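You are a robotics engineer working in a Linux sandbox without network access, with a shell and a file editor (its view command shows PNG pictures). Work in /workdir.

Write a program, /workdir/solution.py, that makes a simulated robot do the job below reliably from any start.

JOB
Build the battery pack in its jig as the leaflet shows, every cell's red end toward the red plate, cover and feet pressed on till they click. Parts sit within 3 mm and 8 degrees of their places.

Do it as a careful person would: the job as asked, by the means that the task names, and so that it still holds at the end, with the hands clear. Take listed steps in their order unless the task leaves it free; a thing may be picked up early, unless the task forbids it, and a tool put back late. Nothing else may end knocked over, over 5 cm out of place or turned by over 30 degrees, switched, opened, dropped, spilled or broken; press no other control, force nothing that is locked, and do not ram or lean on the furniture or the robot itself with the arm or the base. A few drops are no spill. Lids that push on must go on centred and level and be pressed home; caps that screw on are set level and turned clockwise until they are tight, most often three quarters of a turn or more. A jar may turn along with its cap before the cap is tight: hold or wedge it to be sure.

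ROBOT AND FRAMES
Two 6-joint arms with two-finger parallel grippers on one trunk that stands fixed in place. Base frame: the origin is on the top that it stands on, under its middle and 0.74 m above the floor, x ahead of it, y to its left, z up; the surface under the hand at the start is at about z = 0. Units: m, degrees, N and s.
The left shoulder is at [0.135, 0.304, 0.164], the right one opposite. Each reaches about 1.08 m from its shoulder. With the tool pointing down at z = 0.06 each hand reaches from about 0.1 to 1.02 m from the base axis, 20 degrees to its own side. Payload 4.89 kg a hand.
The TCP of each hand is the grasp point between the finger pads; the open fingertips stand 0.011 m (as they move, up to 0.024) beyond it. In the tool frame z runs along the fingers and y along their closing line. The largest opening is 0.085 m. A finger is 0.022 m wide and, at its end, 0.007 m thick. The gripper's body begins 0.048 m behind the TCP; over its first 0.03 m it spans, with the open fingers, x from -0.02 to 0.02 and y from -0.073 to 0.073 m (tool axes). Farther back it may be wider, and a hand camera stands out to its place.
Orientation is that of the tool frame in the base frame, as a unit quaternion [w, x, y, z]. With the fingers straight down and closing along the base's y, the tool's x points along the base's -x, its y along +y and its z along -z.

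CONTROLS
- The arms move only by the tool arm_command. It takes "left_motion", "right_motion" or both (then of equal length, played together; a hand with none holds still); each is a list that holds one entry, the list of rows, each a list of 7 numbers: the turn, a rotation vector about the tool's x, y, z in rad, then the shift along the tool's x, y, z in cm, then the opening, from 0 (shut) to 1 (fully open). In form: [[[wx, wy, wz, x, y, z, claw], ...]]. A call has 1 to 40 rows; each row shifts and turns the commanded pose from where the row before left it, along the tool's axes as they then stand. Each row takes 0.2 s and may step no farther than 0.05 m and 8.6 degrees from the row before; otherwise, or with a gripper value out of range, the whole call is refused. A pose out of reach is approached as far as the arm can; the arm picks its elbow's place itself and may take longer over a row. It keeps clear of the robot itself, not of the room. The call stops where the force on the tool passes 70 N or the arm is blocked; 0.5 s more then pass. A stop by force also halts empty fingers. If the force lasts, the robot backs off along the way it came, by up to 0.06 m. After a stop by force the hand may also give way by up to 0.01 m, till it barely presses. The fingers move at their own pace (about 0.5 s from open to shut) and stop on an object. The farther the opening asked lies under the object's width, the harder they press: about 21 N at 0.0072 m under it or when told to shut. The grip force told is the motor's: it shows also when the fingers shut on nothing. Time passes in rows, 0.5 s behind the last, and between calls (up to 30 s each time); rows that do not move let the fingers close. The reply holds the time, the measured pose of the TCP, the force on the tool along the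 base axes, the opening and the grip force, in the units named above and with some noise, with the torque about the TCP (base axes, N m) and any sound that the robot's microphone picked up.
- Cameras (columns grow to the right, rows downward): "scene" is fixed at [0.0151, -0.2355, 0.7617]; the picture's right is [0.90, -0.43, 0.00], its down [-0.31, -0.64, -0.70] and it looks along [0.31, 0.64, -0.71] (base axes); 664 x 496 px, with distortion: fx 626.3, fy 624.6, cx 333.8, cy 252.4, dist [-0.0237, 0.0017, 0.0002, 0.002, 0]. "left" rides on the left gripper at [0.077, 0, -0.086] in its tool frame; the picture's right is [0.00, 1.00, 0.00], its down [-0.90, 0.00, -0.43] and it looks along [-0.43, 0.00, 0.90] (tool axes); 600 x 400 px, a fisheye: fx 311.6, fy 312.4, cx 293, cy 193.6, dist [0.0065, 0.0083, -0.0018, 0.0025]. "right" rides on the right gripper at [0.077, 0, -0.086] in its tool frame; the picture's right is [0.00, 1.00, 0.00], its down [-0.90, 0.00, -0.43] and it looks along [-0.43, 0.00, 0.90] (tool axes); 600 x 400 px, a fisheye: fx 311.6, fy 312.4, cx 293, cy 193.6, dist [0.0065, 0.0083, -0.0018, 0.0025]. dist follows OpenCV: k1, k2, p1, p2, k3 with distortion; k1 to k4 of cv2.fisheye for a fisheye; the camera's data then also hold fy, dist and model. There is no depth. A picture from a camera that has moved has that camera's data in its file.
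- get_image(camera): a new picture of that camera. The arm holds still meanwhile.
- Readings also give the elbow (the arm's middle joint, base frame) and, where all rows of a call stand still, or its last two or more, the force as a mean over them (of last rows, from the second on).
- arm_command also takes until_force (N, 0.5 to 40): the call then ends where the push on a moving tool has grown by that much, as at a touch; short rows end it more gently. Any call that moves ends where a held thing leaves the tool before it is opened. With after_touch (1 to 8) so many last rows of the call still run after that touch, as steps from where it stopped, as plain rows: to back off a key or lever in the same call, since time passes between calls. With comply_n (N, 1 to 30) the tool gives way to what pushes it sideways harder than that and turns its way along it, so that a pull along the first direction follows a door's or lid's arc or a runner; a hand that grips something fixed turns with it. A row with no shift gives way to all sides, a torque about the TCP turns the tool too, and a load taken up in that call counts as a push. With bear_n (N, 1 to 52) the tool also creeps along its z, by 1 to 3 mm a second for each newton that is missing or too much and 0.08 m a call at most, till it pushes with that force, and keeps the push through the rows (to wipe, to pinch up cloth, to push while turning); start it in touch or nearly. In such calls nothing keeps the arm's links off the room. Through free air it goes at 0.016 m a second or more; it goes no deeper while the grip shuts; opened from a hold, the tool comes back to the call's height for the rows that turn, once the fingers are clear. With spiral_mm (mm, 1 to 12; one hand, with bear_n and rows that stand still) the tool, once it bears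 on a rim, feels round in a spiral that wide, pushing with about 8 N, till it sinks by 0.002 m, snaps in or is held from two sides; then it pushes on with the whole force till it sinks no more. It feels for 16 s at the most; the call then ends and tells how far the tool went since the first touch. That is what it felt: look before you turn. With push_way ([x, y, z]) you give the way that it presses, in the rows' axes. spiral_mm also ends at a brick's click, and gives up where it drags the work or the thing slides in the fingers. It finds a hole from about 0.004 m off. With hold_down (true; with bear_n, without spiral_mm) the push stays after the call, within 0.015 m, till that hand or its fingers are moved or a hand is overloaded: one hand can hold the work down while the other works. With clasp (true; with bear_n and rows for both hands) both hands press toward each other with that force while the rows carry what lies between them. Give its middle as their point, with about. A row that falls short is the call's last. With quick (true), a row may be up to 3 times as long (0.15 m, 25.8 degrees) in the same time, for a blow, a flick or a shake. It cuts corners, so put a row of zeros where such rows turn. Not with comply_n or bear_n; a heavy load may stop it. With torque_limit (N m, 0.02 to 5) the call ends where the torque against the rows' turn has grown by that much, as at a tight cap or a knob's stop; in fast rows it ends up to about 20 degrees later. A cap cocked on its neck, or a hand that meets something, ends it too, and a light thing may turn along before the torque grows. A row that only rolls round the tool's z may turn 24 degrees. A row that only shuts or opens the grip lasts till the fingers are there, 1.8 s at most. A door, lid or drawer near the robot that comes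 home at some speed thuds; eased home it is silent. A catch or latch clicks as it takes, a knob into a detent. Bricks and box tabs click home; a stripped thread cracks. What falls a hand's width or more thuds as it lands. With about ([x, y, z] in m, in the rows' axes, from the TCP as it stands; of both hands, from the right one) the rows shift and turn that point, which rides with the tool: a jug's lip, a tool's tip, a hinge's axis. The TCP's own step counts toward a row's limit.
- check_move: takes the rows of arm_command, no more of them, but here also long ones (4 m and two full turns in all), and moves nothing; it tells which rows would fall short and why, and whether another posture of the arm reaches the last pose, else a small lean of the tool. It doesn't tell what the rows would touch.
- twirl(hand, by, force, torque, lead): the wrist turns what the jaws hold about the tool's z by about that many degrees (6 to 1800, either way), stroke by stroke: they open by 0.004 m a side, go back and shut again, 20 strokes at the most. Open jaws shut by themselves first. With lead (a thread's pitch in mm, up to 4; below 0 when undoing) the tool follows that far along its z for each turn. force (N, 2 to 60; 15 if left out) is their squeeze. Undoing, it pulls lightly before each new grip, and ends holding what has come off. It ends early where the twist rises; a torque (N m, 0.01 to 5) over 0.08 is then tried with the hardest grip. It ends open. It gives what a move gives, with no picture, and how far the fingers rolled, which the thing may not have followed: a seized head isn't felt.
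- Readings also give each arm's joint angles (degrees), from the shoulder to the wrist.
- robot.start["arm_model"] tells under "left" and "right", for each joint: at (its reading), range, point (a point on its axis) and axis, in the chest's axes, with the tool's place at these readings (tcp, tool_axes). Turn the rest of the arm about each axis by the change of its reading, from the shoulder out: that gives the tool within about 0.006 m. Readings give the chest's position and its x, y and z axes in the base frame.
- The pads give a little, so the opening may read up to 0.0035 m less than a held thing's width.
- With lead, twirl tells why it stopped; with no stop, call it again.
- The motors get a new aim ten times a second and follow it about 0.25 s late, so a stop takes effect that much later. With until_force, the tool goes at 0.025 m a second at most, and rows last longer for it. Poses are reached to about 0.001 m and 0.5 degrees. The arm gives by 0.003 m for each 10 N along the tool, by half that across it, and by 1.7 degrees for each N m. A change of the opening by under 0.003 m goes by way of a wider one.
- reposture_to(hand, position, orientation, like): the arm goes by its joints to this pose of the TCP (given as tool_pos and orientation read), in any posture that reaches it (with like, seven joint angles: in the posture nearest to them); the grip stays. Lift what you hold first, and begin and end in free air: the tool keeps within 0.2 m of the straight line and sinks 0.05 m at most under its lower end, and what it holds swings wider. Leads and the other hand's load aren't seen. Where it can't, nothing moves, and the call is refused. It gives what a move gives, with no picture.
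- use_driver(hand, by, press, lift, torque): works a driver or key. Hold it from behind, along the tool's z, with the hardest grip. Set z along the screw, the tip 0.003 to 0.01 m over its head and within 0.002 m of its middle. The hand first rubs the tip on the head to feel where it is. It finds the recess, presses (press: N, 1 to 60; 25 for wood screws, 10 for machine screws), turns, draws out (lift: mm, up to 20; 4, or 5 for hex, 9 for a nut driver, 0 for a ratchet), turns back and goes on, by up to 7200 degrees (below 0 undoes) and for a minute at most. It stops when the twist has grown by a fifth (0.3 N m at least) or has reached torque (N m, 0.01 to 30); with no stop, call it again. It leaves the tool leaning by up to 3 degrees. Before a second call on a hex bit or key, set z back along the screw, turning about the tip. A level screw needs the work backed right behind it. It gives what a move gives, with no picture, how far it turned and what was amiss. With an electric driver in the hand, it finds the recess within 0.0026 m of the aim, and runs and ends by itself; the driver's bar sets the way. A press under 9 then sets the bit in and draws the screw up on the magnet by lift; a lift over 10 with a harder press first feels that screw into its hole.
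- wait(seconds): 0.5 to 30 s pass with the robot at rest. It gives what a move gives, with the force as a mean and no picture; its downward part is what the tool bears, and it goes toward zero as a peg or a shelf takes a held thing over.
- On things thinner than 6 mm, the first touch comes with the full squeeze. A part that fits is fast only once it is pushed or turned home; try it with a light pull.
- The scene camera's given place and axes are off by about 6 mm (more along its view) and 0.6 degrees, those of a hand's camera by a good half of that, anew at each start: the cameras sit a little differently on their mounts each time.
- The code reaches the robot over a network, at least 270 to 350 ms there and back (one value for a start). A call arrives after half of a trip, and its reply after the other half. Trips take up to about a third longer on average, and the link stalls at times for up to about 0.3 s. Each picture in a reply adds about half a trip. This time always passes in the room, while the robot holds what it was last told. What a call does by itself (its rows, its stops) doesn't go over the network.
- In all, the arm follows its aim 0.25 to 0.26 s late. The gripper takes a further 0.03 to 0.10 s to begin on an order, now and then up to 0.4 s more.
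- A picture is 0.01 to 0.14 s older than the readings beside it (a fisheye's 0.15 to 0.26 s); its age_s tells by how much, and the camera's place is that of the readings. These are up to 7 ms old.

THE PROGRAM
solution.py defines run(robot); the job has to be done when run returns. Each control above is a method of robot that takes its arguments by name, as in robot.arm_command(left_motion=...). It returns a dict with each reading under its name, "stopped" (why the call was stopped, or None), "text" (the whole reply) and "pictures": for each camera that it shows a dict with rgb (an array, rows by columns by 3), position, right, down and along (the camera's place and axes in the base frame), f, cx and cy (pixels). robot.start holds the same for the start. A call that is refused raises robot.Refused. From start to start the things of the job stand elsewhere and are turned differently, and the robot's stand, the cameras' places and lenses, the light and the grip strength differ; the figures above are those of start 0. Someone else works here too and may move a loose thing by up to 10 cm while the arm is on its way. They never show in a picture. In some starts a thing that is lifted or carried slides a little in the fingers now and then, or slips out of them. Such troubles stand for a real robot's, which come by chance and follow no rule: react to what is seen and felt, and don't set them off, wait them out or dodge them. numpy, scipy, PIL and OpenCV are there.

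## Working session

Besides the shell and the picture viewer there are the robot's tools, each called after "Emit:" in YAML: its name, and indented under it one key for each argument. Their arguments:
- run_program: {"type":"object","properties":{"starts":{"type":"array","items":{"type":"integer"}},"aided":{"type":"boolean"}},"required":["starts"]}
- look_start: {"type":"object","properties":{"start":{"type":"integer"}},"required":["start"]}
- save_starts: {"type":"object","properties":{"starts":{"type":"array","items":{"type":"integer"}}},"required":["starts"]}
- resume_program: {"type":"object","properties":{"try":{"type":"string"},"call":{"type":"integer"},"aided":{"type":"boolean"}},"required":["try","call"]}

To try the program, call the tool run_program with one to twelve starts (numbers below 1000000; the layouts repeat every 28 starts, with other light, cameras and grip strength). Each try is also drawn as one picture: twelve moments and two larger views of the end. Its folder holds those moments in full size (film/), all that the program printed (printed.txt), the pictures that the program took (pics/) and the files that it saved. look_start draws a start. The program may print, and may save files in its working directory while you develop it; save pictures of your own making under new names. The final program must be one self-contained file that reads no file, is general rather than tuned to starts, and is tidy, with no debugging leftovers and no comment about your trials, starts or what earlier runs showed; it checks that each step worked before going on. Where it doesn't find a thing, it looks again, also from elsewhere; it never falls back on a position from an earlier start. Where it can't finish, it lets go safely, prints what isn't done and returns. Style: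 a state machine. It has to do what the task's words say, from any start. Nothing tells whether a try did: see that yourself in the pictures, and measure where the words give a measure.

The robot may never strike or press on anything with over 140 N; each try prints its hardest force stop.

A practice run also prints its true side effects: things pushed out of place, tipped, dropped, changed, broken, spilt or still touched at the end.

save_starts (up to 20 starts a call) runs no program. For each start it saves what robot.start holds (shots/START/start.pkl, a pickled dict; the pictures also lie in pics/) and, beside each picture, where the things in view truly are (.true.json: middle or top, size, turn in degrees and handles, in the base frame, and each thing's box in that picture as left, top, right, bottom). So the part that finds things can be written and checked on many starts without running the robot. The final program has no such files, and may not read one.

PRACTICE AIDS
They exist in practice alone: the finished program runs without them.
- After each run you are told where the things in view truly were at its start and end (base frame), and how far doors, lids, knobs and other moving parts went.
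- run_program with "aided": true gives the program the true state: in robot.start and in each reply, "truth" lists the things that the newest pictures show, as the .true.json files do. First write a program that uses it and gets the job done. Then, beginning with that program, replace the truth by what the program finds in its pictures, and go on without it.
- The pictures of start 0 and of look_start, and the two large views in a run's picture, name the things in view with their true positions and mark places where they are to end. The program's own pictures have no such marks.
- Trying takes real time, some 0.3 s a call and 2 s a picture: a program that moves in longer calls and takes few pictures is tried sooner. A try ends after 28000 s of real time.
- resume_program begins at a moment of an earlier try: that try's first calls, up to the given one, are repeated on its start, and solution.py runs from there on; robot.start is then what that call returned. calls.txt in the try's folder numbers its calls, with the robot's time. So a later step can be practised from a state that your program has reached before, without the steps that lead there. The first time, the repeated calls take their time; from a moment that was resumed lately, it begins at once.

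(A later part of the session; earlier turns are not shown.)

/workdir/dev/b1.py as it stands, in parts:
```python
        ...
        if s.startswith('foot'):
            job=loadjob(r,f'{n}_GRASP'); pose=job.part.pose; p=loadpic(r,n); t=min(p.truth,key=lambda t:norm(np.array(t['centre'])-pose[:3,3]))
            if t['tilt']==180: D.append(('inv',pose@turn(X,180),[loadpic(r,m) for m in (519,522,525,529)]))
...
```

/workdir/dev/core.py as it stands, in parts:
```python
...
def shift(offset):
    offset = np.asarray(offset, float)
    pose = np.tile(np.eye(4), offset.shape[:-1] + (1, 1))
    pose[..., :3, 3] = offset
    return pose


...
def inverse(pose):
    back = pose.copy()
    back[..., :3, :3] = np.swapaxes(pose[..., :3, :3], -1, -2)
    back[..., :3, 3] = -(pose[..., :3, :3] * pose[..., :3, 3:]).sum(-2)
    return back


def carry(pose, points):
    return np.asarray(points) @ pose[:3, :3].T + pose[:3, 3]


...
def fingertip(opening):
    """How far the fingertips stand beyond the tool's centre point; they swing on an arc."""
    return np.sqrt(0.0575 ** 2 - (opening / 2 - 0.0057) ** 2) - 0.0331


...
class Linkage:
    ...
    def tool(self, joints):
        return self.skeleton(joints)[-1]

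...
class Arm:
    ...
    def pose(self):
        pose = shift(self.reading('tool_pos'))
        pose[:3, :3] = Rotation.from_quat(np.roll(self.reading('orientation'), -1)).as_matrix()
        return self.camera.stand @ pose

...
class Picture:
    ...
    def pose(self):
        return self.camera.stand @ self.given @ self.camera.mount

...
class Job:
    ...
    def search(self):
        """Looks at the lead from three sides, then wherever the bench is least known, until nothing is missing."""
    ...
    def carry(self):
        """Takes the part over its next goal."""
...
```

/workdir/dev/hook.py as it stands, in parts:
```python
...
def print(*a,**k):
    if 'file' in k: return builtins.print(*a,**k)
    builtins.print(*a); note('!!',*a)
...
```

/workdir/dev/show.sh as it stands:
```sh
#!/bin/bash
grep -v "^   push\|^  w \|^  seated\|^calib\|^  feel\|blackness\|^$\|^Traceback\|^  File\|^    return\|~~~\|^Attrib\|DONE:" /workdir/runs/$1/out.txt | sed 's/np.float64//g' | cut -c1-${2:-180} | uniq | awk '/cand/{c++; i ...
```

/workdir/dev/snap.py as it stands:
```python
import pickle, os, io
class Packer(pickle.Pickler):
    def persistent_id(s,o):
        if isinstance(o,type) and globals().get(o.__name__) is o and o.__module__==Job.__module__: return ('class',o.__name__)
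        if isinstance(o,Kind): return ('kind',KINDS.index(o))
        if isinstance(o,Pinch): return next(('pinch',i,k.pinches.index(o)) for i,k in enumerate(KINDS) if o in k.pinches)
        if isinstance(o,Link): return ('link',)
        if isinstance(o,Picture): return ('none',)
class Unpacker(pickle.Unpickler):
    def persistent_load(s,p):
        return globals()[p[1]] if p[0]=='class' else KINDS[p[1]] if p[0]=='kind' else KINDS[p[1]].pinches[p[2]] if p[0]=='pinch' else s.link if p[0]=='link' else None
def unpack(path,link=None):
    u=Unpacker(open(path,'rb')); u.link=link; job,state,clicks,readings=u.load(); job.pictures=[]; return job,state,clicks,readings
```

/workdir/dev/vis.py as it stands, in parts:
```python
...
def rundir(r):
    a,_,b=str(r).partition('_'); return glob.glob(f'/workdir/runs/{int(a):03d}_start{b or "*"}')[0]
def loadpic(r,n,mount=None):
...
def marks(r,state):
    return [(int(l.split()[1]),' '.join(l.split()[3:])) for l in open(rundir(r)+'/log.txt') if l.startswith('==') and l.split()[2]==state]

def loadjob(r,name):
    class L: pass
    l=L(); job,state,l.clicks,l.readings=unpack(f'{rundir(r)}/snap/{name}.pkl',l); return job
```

Emit:
run_program:
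  starts: [108,113]

```text
start 108: the program ran to its end; ended at 712 s after 419 calls; force stops 0; side effects: none; picture: runs/036_start108/film.png
truly, at the start (base frame, m): black contact plate middle [0.259, 0.455, 0.013], turned 20.0 degrees; blue contact plate middle [0.184, 0.427, 0.013], turned 20.0 degrees; yellow contact plate middle [0.296, 0.469, 0.013], turned 20.0 degrees; red contact plate middle [0.221, 0.441, 0.013], turned 20.0 degrees; green protection board middle [0.386, 0.173, 0.016], turned -89.0 degrees; white thermal fuse middle [0.334, 0.483, 0.013], turned -70.0 degrees; teal lithium cell middle [0.325, 0.269, 0.013], turned 1.0 degrees; teal lithium cell middle [0.326, 0.23, 0.013], turned 1.0 degrees; teal lithium cell middle [0.327, 0.191, 0.013], turned -179.0 degrees; teal lithium cell middle [0.328, 0.152, 0.013], turned 1.0 degrees; teal lithium cell middle [0.329, 0.113, 0.013], turned -179.0 degrees; teal lithium cell middle [0.33, 0.074, 0.013], turned 1.0 degrees; pack cover middle [0.459, 0.173, 0.009], turned -89.0 degrees; pack foot middle [0.398, 0.446, 0.006], turned -105.0 degrees; pack foot middle [0.388, 0.382, 0.006], turned -100.0 degrees; contact rack middle [0.259, 0.455, 0.005], turned -70.0 degrees
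truly, at the end (base frame, m): black contact plate middle [0.237, 0.329, 0.018], turned 90.0 degrees; red contact plate middle [0.237, 0.111, 0.018], turned 90.0 degrees; green protection board middle [0.261, 0.255, 0.02], turned -90.0 degrees; teal lithium cell middle [0.248, 0.148, 0.018], turned -90.0 degrees; teal lithium cell middle [0.226, 0.294, 0.018], turned -90.0 degrees; teal lithium cell middle [0.248, 0.22, 0.018], turned -90.0 degrees; teal lithium cell middle [0.225, 0.221, 0.018], turned -90.0 degrees; teal lithium cell middle [0.248, 0.293, 0.018], turned -90.0 degrees; teal lithium cell middle [0.226, 0.147, 0.018], turned -90.0 degrees; pack cover middle [0.24, 0.22, 0.025], turned -90.0 degrees; pack foot middle [0.232, 0.122, 0.036], turned -169.0 degrees; pack foot middle [0.232, 0.318, 0.036], turned -101.0 degrees; green main board middle [0.445, -0.3, 0.018], turned -90.0 degrees; netbook leaflet middle [0.614, -0.28, 0.133], turned -90.0 degrees; board rest middle [0.445, -0.3, 0.006], turned -90.0 degrees; blue netbook chassis middle [0.288, -0.3, 0.014], turned -90.0 degrees
The battery pack is built.

start 113: the program ran to its end; ended at 800 s after 468 calls; force stops 0; side effects: none; picture: runs/036_start113/film.png
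truly, at the start (base frame, m): black contact plate middle [0.337, 0.416, 0.013], turned -17.0 degrees; blue contact plate middle [0.261, 0.439, 0.013], turned -17.0 degrees; yellow contact plate middle [0.375, 0.404, 0.013], turned -17.0 degrees; red contact plate middle [0.299, 0.427, 0.013], turned -17.0 degrees; green protection board middle [0.403, 0.167, 0.016], turned -84.0 degrees; white thermal fuse middle [0.413, 0.392, 0.013], turned -107.0 degrees; teal lithium cell middle [0.334, 0.257, 0.013], turned 6.0 degrees; teal lithium cell middle [0.338, 0.219, 0.013], turned 6.0 degrees; teal lithium cell middle [0.342, 0.18, 0.013], turned -174.0 degrees; teal lithium cell middle [0.346, 0.141, 0.013], turned 6.0 degrees; teal lithium cell middle [0.351, 0.102, 0.013], turned -174.0 degrees; teal lithium cell middle [0.355, 0.063, 0.013], turned 6.0 degrees; pack cover middle [0.472, 0.22, 0.009], turned -90.0 degrees; pack foot middle [0.385, 0.314, 0.006], turned -93.0 degrees; pack foot middle [0.482, 0.477, 0.006], turned -78.0 degrees; slim netbook battery middle [0.467, -0.055, 0.006], turned -90.0 degrees
truly, at the end (base frame, m): black contact plate middle [0.237, 0.329, 0.018], turned 90.0 degrees; blue contact plate middle [0.237, 0.256, 0.018], turned -90.0 degrees; yellow contact plate middle [0.237, 0.184, 0.018], turned 90.0 degrees; red contact plate middle [0.237, 0.111, 0.018], turned -90.0 degrees; green protection board middle [0.261, 0.255, 0.02], turned -90.0 degrees; white thermal fuse middle [0.261, 0.152, 0.018], turned -90.0 degrees; teal lithium cell middle [0.247, 0.148, 0.018], turned -90.0 degrees; teal lithium cell middle [0.226, 0.293, 0.018], turned -90.0 degrees; teal lithium cell middle [0.248, 0.22, 0.018], turned -90.0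 degrees; teal lithium cell middle [0.226, 0.22, 0.018], turned -90.0 degrees; teal lithium cell middle [0.248, 0.293, 0.018], turned -90.0 degrees; teal lithium cell middle [0.226, 0.148, 0.018], turned -90.0 degrees; pack cover middle [0.24, 0.22, 0.025], turned -90.0 degrees; pack foot middle [0.232, 0.318, 0.036], turned -98.0 degrees; pack foot middle [0.232, 0.122, 0.036], turned -6.0 degrees; green main board middle [0.445, -0.3, 0.018], turned -90.0 degrees
The battery pack is built.
```

```bash
cd /workdir; for s in 5 16 12 27; do echo "=== $s"; dev/show.sh 035_start$s 200 | grep -n "" | awk -F: '{print}' | sed -n '/DROP/,$p' | tail -n +1 | awk 'NR<=400' | grep -v "cand" | tail -n 45 | head -n 32; done
```

```text
=== 5
75:  FOUND [([0.356, 0.231, 0.013], 3, -8, [('pack cov', [0, 0, 1], 3, -91.0)])]
76:cover right pinch 0 cost 0.0 drop 0.0 ['Seat']
77:  hover [ 0.4 -0.4 -6.1] 1.0 0.95 [('pack cov', [0, 0, 1], 3, -91.0), ('cell res', [-4, 7, -8], 0, -88.0)]
78:SEATED cover [('pack cov', [0, 0, 2], 0, -90.0)]
79:foot 1 right pinch 0 cost 0.6 drop 0.0 ['Seat']
80:  hover [-0.1 -0.6 -4.3] 1.0 0.99 [('pack foo', [0, 0, 1], 0, -87.0)]
81:DROP CARRY 3 9 [0.337 0.362 0.077]
82:!! CARRY: harness drop
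84:searched 3 []
85:  FOUND [([0.324, 0.362, 0.007], 90, -177, [('pack foo', [0, -1, -1], 90, 95.0)])]
86:foot 1 left pinch 1 cost 0.2 drop 0.0 ['NoneType']
87:  hover [-0.2  0.1 -0.5] 1.0 0.85 [('pack foo', [0, -1, -1], 90, 95.0)]
88:!! GRASP: the fingers met something
90:searched 3 []
91:  FOUND [([0.324, 0.362, 0.007], 90, 3, [('pack foo', [0, -1, -1], 90, 94.0)])]
92:foot 1 left pinch 1 cost 15.9 drop 6.5 ['NoneType']
93:  hover [-0.2  0.   4.1] 1.0 0.93 [('pack foo', [0, -1, -1], 90, 94.0)]
94:!! GRASP: the fingers met something
96:searched 5 []
97:  FOUND [([0.324, 0.362, 0.007], 90, 3, [('pack foo', [0, -1, -1], 90, 94.0)])]
98:foot 1 left pinch 1 cost 0.5 drop 0.0 ['NoneType']
99:  hover [0.1 0.  4.4] 1.0 0.67 [('pack foo', [0, -1, -1], 90, 94.0)]
100:!! GRASP: the fingers met something
103:searched 4 []
104:  FOUND [([0.324, 0.362, 0.007], 90, 4, [('pack foo', [0, -1, -1], 90, 94.0)])]
105:foot 1 right pinch 1 cost 0.6 drop 0.0 ['NoneType']
106:  hover [ 0.7  0.  11.8] 1.0 0.65 [('pack foo', [0, -1, -1], 90, 94.0)]
107:!! GRASP: the fingers met something
110:searched 6 []
111:  FOUND [([0.324, 0.362, 0.007], 90, 4, [('pack foo', [0, -1, -1], 90, 94.0)])]
112:foot 1 right pinch 1 cost 0.6 drop 0.0 ['NoneType']
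113:  hover [-0.1  0.1 -9.6] 1.0 0.7 [('pack foo', [0, -1, -1], 90, 94.0)]
=== 16
58:SEATED front cell 3 [('teal lit', [-1, 1, 0], 7, -90.0)]
59:cover left pinch 1 cost 12.4 drop 0.0 ['Hold', 'Seat']
60:  hover [-0.6 -1.1 -1.2] 1.0 0.95 [('pack cov', [0, 1, 2], 0, -89.0)]
61:SEATED cover [('pack cov', [-1, 0, 2], 0, -90.0)]
62:foot 1 left pinch 0 cost 0.6 drop 0.0 ['Seat']
63:  hover [ 0.3 -0.4 -0.5] 1.0 0.98 [('pack foo', [-1, 0, 1], 0, -72.0)]
64:DROP CARRY 2 9 [0.324 0.606 0.099]
65:!! CARRY: harness drop
67:searched 3 []
68:  FOUND [([0.344, 0.632, 0.01], 96, -112, [('pack foo', [-1, 0, 1], 90, -23.0)])]
69:foot 1 left pinch 1 cost 0.1 drop 0.0 ['NoneType']
70:  hover [ -0.   -0.1 -11.4] 1.0 0.91 [('pack foo', [-1, 0, 1], 90, -23.0)]
71:!! GRASP: the fingers met something
73:searched 3 []
74:  FOUND [([0.343, 0.632, 0.009], 91, 68, [('pack foo', [0, 0, 2], 90, -23.0)])]
75:foot 1 left pinch 1 cost 5.1 drop 0.0 ['NoneType']
76:  hover [0.7 0.8 1.2] 1.0 0.91 [('pack foo', [-1, -1, 2], 90, -23.0)]
77:!! GRASP: the fingers met something
79:searched 3 []
80:  FOUND [([0.344, 0.632, 0.01], 90, 67, [('pack foo', [-1, 0, 1], 90, -23.0)])]
81:foot 1 left pinch 1 cost 0.8 drop 0.0 ['NoneType']
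82:  hover [-0.4 -0.6 -6.3] 1.0 0.9 [('pack foo', [0, 1, 1], 90, -23.0)]
83:!! GRASP: the fingers met something
85:searched 3 []
86:  FOUND [([0.344, 0.632, 0.01], 87, 66, [('pack foo', [-1, 0, 1], 90, -23.0)])]
87:foot 1 left pinch 1 cost 9.9 drop 0.0 ['NoneType']
88:  hover [ 0.3  0.4 19.2] 1.0 0.88 [('pack foo', [-1, 0, 1], 90, -23.0)]
89:!! GRASP: the fingers met something
91:searched 3 []
92:  FOUND [([0.344, 0.632, 0.01], 88, 68, [('pack foo', [-1, 0, 1], 90, -23.0)])]
93:foot 1 left pinch 1 cost 6.5 drop 0.0 ['NoneType']
94:  hover [-0.2 -0.4 -3.5] 1.0 0.95 [('pack foo', [0, 0, 1], 90, -23.0)]
=== 12
7:DROP CARRY 9 17 [0.302 0.413 0.08 ]
8:!! CARRY: harness drop
10:searched 3 []
11:  FOUND [([0.295, 0.431, 0.008], 73, -162, [('red cont', [0, 0, -1], 78, 18.0)])]
12:red plate left pinch 0 cost 0.1 drop 0.0 ['NoneType']
13:  hover [ 0.  -0.   3.1] 1.0 0.91 [('teal lit', [0, 0, 0], 0, 8.0)]
15:searched 3 []
16:  FOUND [([0.295, 0.431, 0.008], 73, -162, [('red cont', [-1, 0, -1], 80, 12.0)])]
17:red plate left pinch 4 cost 5.7 drop 0.0 ['NoneType']
18:  hover [ 0.5 -1.5 -2. ] 1.0 0.82 [('red cont', [-1, 1, -1], 80, 12.0)]
19:!! GRASP: the fingers met something
21:searched 3 []
22:  FOUND [([0.294, 0.431, 0.008], 76, -161, [('red cont', [0, 1, -1], 80, 12.0)])]
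23:red plate left pinch 4 cost 2.3 drop 0.0 ['NoneType']
24:  hover [ 0.   0.5 -0.2] 0.91 0.95 [('red cont', [0, 0, -1], 80, 12.0)]
25:!! GRASP: the fingers met something
27:searched 3 []
28:  FOUND [([0.295, 0.431, 0.008], 76, -161, [('red cont', [-1, 1, -1], 80, 12.0)])]
29:red plate left pinch 4 cost 3.8 drop 0.0 ['NoneType']
30:  hover [ 0.1 -0.2  0. ] 1.0 0.95 [('red cont', [-1, 1, -1], 80, 12.0)]
31:!! GRASP: the fingers met something
33:searched 3 []
34:  FOUND [([0.295, 0.431, 0.008], 77, -161, [('red cont', [-1, 1, -1], 80, 12.0)])]
35:red plate left pinch 4 cost 6.4 drop 0.0 ['NoneType']
36:  hover [-0.1 -0.2  3.6] 1.0 0.93 [('red cont', [0, 1, -1], 80, 12.0)]
37:!! GRASP: the fingers met something
39:searched 3 []
40:  FOUND [([0.295, 0.432, 0.007], 90, -161, [('red cont', [-1, 0, 0], 80, 12.0)])]
41:red plate left pinch 0 cost 0.2 drop 0.0 ['NoneType']
42:  hover [-0.2  0.9 -2.8] 1.0 0.92 [('teal lit', [0, 0, 0], 0, -172.0)]
44:searched 3 []
45:  FOUND [([0.295, 0.432, 0.007], 90, -161, [('red cont', [-1, 0, 0], 80, 12.0)])]
=== 27
76:  hover [-0.3  0.2 -0.1] 1.0 0.96 [('teal lit', [0, 0, 0], 0, 4.0)]
77:SEATED front cell 2 [('teal lit', [0, 0, 0], 7, -90.0)]
78:front cell 3 right pinch 0 cost 2.6 drop 8.5 ['Seat']
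79:  hover [ 0.1 -0.  -2.1] 1.0 0.97 [('teal lit', [0, 1, 0], 0, 4.0)]
80:SEATED front cell 3 [('teal lit', [0, 0, 0], 7, -90.0)]
81:cover right pinch 0 cost 2.4 drop 0.0 ['Seat']
82:  hover [-0.1  0.7 -1.7] 1.0 0.86 [('pack cov', [-1, -1, 2], 0, -90.0)]
83:DROP CARRY 5 8 [0.24  0.219 0.068]
84:!! CARRY: harness drop
87:searched 8 []
88:  FOUND [([0.278, 0.225, 0.021], 31, 3, [('pack cov', [0, -1, 1], 30, -89.0)])]
89:!! PLAN: no grip takes the cover to its seat
90:  dislodge [-1. -8.  1.] 0.0022279281361589458
92:searched 3 []
93:  FOUND [([0.279, 0.222, 0.021], 28, 2, [('pack cov', [0, 0, 1], 28, -88.0)])]
94:cover right pinch 0 cost 0.9 drop 0.0 ['Seat']
95:  hover [0.6 0.1 0.3] 1.0 0.93 [('pack cov', [-1, 0, 1], 28, -88.0)]
96:!! GRASP: the fingers met something
98:searched 3 []
99:  FOUND [([0.279, 0.222, 0.021], 28, 2, [('pack cov', [0, 0, 1], 28, -88.0)])]
100:cover right pinch 0 cost 0.9 drop 0.0 ['Seat']
101:  hover [ 0.4 -0.2  0.3] 1.0 0.98 [('pack cov', [0, 0, 1], 28, -88.0)]
102:!! GRASP: the fingers met something
104:searched 3 []
105:  FOUND [([0.279, 0.222, 0.021], 28, 1, [('pack cov', [0, 0, 1], 28, -88.0)])]
106:cover left pinch 0 cost 1.0 drop 0.0 ['Seat']
107:  hover [ 0.1  0.3 -2. ] 1.0 0.92 [('pack cov', [0, 0, 1], 28, -88.0)]
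108:!! GRASP: the fingers met something
110:searched 3 []
111:  FOUND [([0.279, 0.222, 0.021], 28, 1, [('pack cov', [0, 0, 1], 28, -88.0)])]
112:cover left pinch 0 cost 1.0 drop 0.0 ['Seat']
113:  hover [ 0.3 -0.2  0.1] 1.0 0.99 [('pack cov', [0, 0, 1], 28, -88.0)]
```

```bash
cd /workdir/dev; cat > q5.py <<'EOF'
from vis import *
import re
for r,name in (('035_5','foot 1'),('035_16','foot 1'),('035_12','red plate'),('035_27','cover')):
    L=open('/workdir/runs/'+r.replace('_','_start')+'/log.txt').read().split('\n')
    for n,s in marks(r,'GRASP'):
        if not s.startswith(name): continue
        job=loadjob(r,f'{n}_GRASP'); tool=job.part.pose@job.hold.grip
        l=[x for x in L if x.startswith(f'{n+2} ')][0]; pos=np.array(eval(re.search(r'pos (\[.*?\])',l).group(1)))
        pos=carry(job.hold.arm.camera.stand,pos)
        short=-(inverse(tool)@np.r_[pos,1])[2]
        o=job.hold.pinch.opening; T=tool@shift(-short*Z)
        tips=carry(T,[(x,s*(o/2+0.0035),fingertip(o)) for s in (-1,1) for x in (-0.011,0.011)])
        print(r,n,job.part.kind.name,job.part.kind.pinches.index(job.hold.pinch),'short %.1f'%(short*1000),tool[:3,2].round(2),(tips*1000).round().astype(int).tolist(),re.search(r'F (\[.*?\])',l).group(1))
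EOF
python3 q5.py; for s in 5 16 12 27; do grep -o "truly, at the start.*" /workdir/runs/035_start$s/*.txt | head -1; done; ls /workdir/runs/035_start5
```

```text
035_5 596 foot 0 short -0.9 [ 0.07  0.16 -0.98] [[494, 392, 7], [486, 372, 3], [466, 403, 7], [458, 383, 3]] [0.6, -0.5, 0.3]
035_5 619 foot 1 short 3.3 [-0.  0. -1.] [[336, 348, 4], [314, 347, 4], [334, 376, 4], [312, 375, 4]] [0.2, -0.9, 0.7]
035_5 637 foot 1 short 4.6 [-0.64 -0.04 -0.77] [[314, 375, 18], [330, 376, 4], [315, 347, 18], [332, 348, 4]] [1.2, 0.7, 0.6]
035_5 661 foot 1 short 3.1 [-0.  0. -1.] [[312, 375, 4], [334, 376, 4], [314, 347, 4], [336, 348, 4]] [0.2, 0.2, 1.0]
035_5 683 foot 1 short 3.4 [-0.17 -0.02 -0.98] [[310, 375, 7], [332, 376, 4], [313, 347, 7], [334, 349, 4]] [-0.2, -0.1, 0.1]
035_5 706 foot 1 short 3.4 [-0.17 -0.01 -0.98] [[334, 348, 4], [312, 347, 7], [332, 376, 4], [310, 375, 7]] [0.7, 0.7, 0.9]
035_5 731 foot 1 short 3.2 [-0.34 -0.02 -0.94] [[331, 348, 4], [311, 347, 11], [330, 376, 4], [309, 375, 11]] [0.8, -0.5, 0.9]
035_5 752 foot 1 short 3.9 [-0.17 -0.01 -0.98] [[310, 375, 8], [331, 376, 4], [312, 347, 8], [333, 348, 4]] [-0.1, -1.4, 0.2]
035_16 588 foot 0 short 1.0 [-0.17  0.04 -0.98] [[418, 644, 5], [397, 649, 9], [424, 674, 5], [403, 678, 9]] [-0.2, 0.0, -0.5]
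035_16 611 foot 1 short 5.9 [ 0.03  0.09 -1.  ] [[361, 637, 11], [353, 616, 9], [335, 647, 12], [327, 627, 9]] [0.2, 0.7, 1.1]
035_16 628 foot 1 short 7.7 [ 0.09 -0.06 -0.99] [[361, 638, 12], [353, 617, 13], [335, 648, 9], [327, 628, 10]] [0.9, 0.8, 1.5]
035_16 645 foot 1 short 6.0 [-0.06  0.02 -1.  ] [[326, 627, 11], [335, 647, 11], [352, 616, 10], [360, 636, 10]] [0.8, 0.7, 3.2]
035_16 662 foot 1 short 7.7 [ 0.16  0.18 -0.97] [[361, 638, 17], [353, 618, 12], [335, 649, 15], [327, 629, 10]] [0.2, 0.4, 2.6]
035_16 679 foot 1 short 7.7 [ 0.17  0.33 -0.93] [[327, 629, 10], [335, 648, 18], [353, 619, 11], [361, 638, 19]] [-0.6, -0.8, 2.5]
035_16 697 foot 1 short 6.2 [ 0.13  0.15 -0.98] [[327, 628, 9], [335, 649, 14], [353, 618, 11], [361, 638, 15]] [0.1, 0.8, 2.4]
035_16 714 foot 1 short 4.3 [-0.17 -0.12 -0.98] [[360, 635, 6], [352, 615, 10], [334, 646, 10], [326, 626, 13]] [-0.6, -0.3, -0.3]
035_12 82 red plate 0 short 0.3 [ 0.03  0.08 -1.  ] [[252, 671, 15], [246, 650, 13], [229, 678, 15], [222, 657, 13]] [0.4, 0.6, 0.1]
035_12 106 cell 0 short 0.5 [ 0. -0. -1.] [[295, 430, 19], [292, 451, 19], [377, 441, 19], [374, 462, 19]] [-1.3, 0.1, 0.2]
035_12 129 red plate 4 short 5.1 [-0.16 -0.4  -0.9 ] [[285, 421, 22], [276, 440, 15], [314, 431, 13], [306, 450, 6]] [0.4, -0.6, 1.2]
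035_12 147 red plate 4 short 5.3 [-0.24 -0.06 -0.97] [[307, 448, 7], [314, 427, 7], [277, 437, 15], [284, 417, 15]] [2.0, 0.8, 2.2]
035_12 164 red plate 4 short 5.3 [-0.23 -0.06 -0.97] [[287, 408, 14], [280, 429, 15], [316, 418, 7], [309, 439, 7]] [1.2, 0.4, 1.5]
035_12 182 red plate 4 short 5.4 [-0.32  0.28 -0.91] [[281, 424, 14], [276, 444, 22], [311, 435, 7], [306, 455, 14]] [0.9, 0.0, 0.3]
035_12 200 cell 0 short 0.9 [-0.01  0.09 -1.  ] [[378, 425, 21], [381, 404, 19], [297, 414, 21], [300, 393, 19]] [0.1, 0.8, -0.6]
035_12 227 red plate 3 short 1.3 [-0.16 -0.06 -0.98] [[275, 454, 11], [295, 461, 7], [293, 402, 11], [314, 409, 7]] [0.4, 0.1, 1.2]
035_27 582 cover 0 short -0.2 [-0.  0. -1.] [[504, 240, 7], [504, 218, 7], [426, 240, 7], [426, 218, 7]] [-0.4, -0.2, 0.1]
035_27 633 cover 0 short 4.9 [-0.47 -0.02 -0.89] [[316, 234, 7], [317, 212, 7], [247, 232, 43], [248, 210, 43]] [-0.7, 1.2, 2.0]
035_27 651 cover 0 short 4.2 [-0.47 -0.02 -0.89] [[247, 210, 43], [246, 232, 43], [316, 212, 7], [315, 234, 6]] [-0.6, 0.6, 2.1]
035_27 671 cover 0 short 5.0 [-0.47 -0.01 -0.88] [[315, 234, 7], [316, 212, 7], [246, 232, 44], [247, 210, 44]] [-0.3, -0.4, 2.0]
035_27 688 cover 0 short 4.0 [-0.47 -0.01 -0.88] [[247, 210, 43], [246, 232, 43], [316, 212, 7], [315, 234, 7]] [1.6, 0.3, 3.1]
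035_27 706 cover 0 short 5.0 [-0.47  0.16 -0.87] [[317, 218, 10], [316, 196, 6], [248, 215, 46], [247, 194, 43]] [-0.5, -0.6, 2.3]
035_27 724 cover 0 short 5.0 [-0.47 -0.01 -0.88] [[248, 180, 44], [248, 202, 44], [317, 182, 7], [316, 204, 7]] [-1.0, -0.3, 2.0]
calls.txt
film
film.png
log.txt
out.txt
pics
pk
printed.txt
snap
solution.py
```

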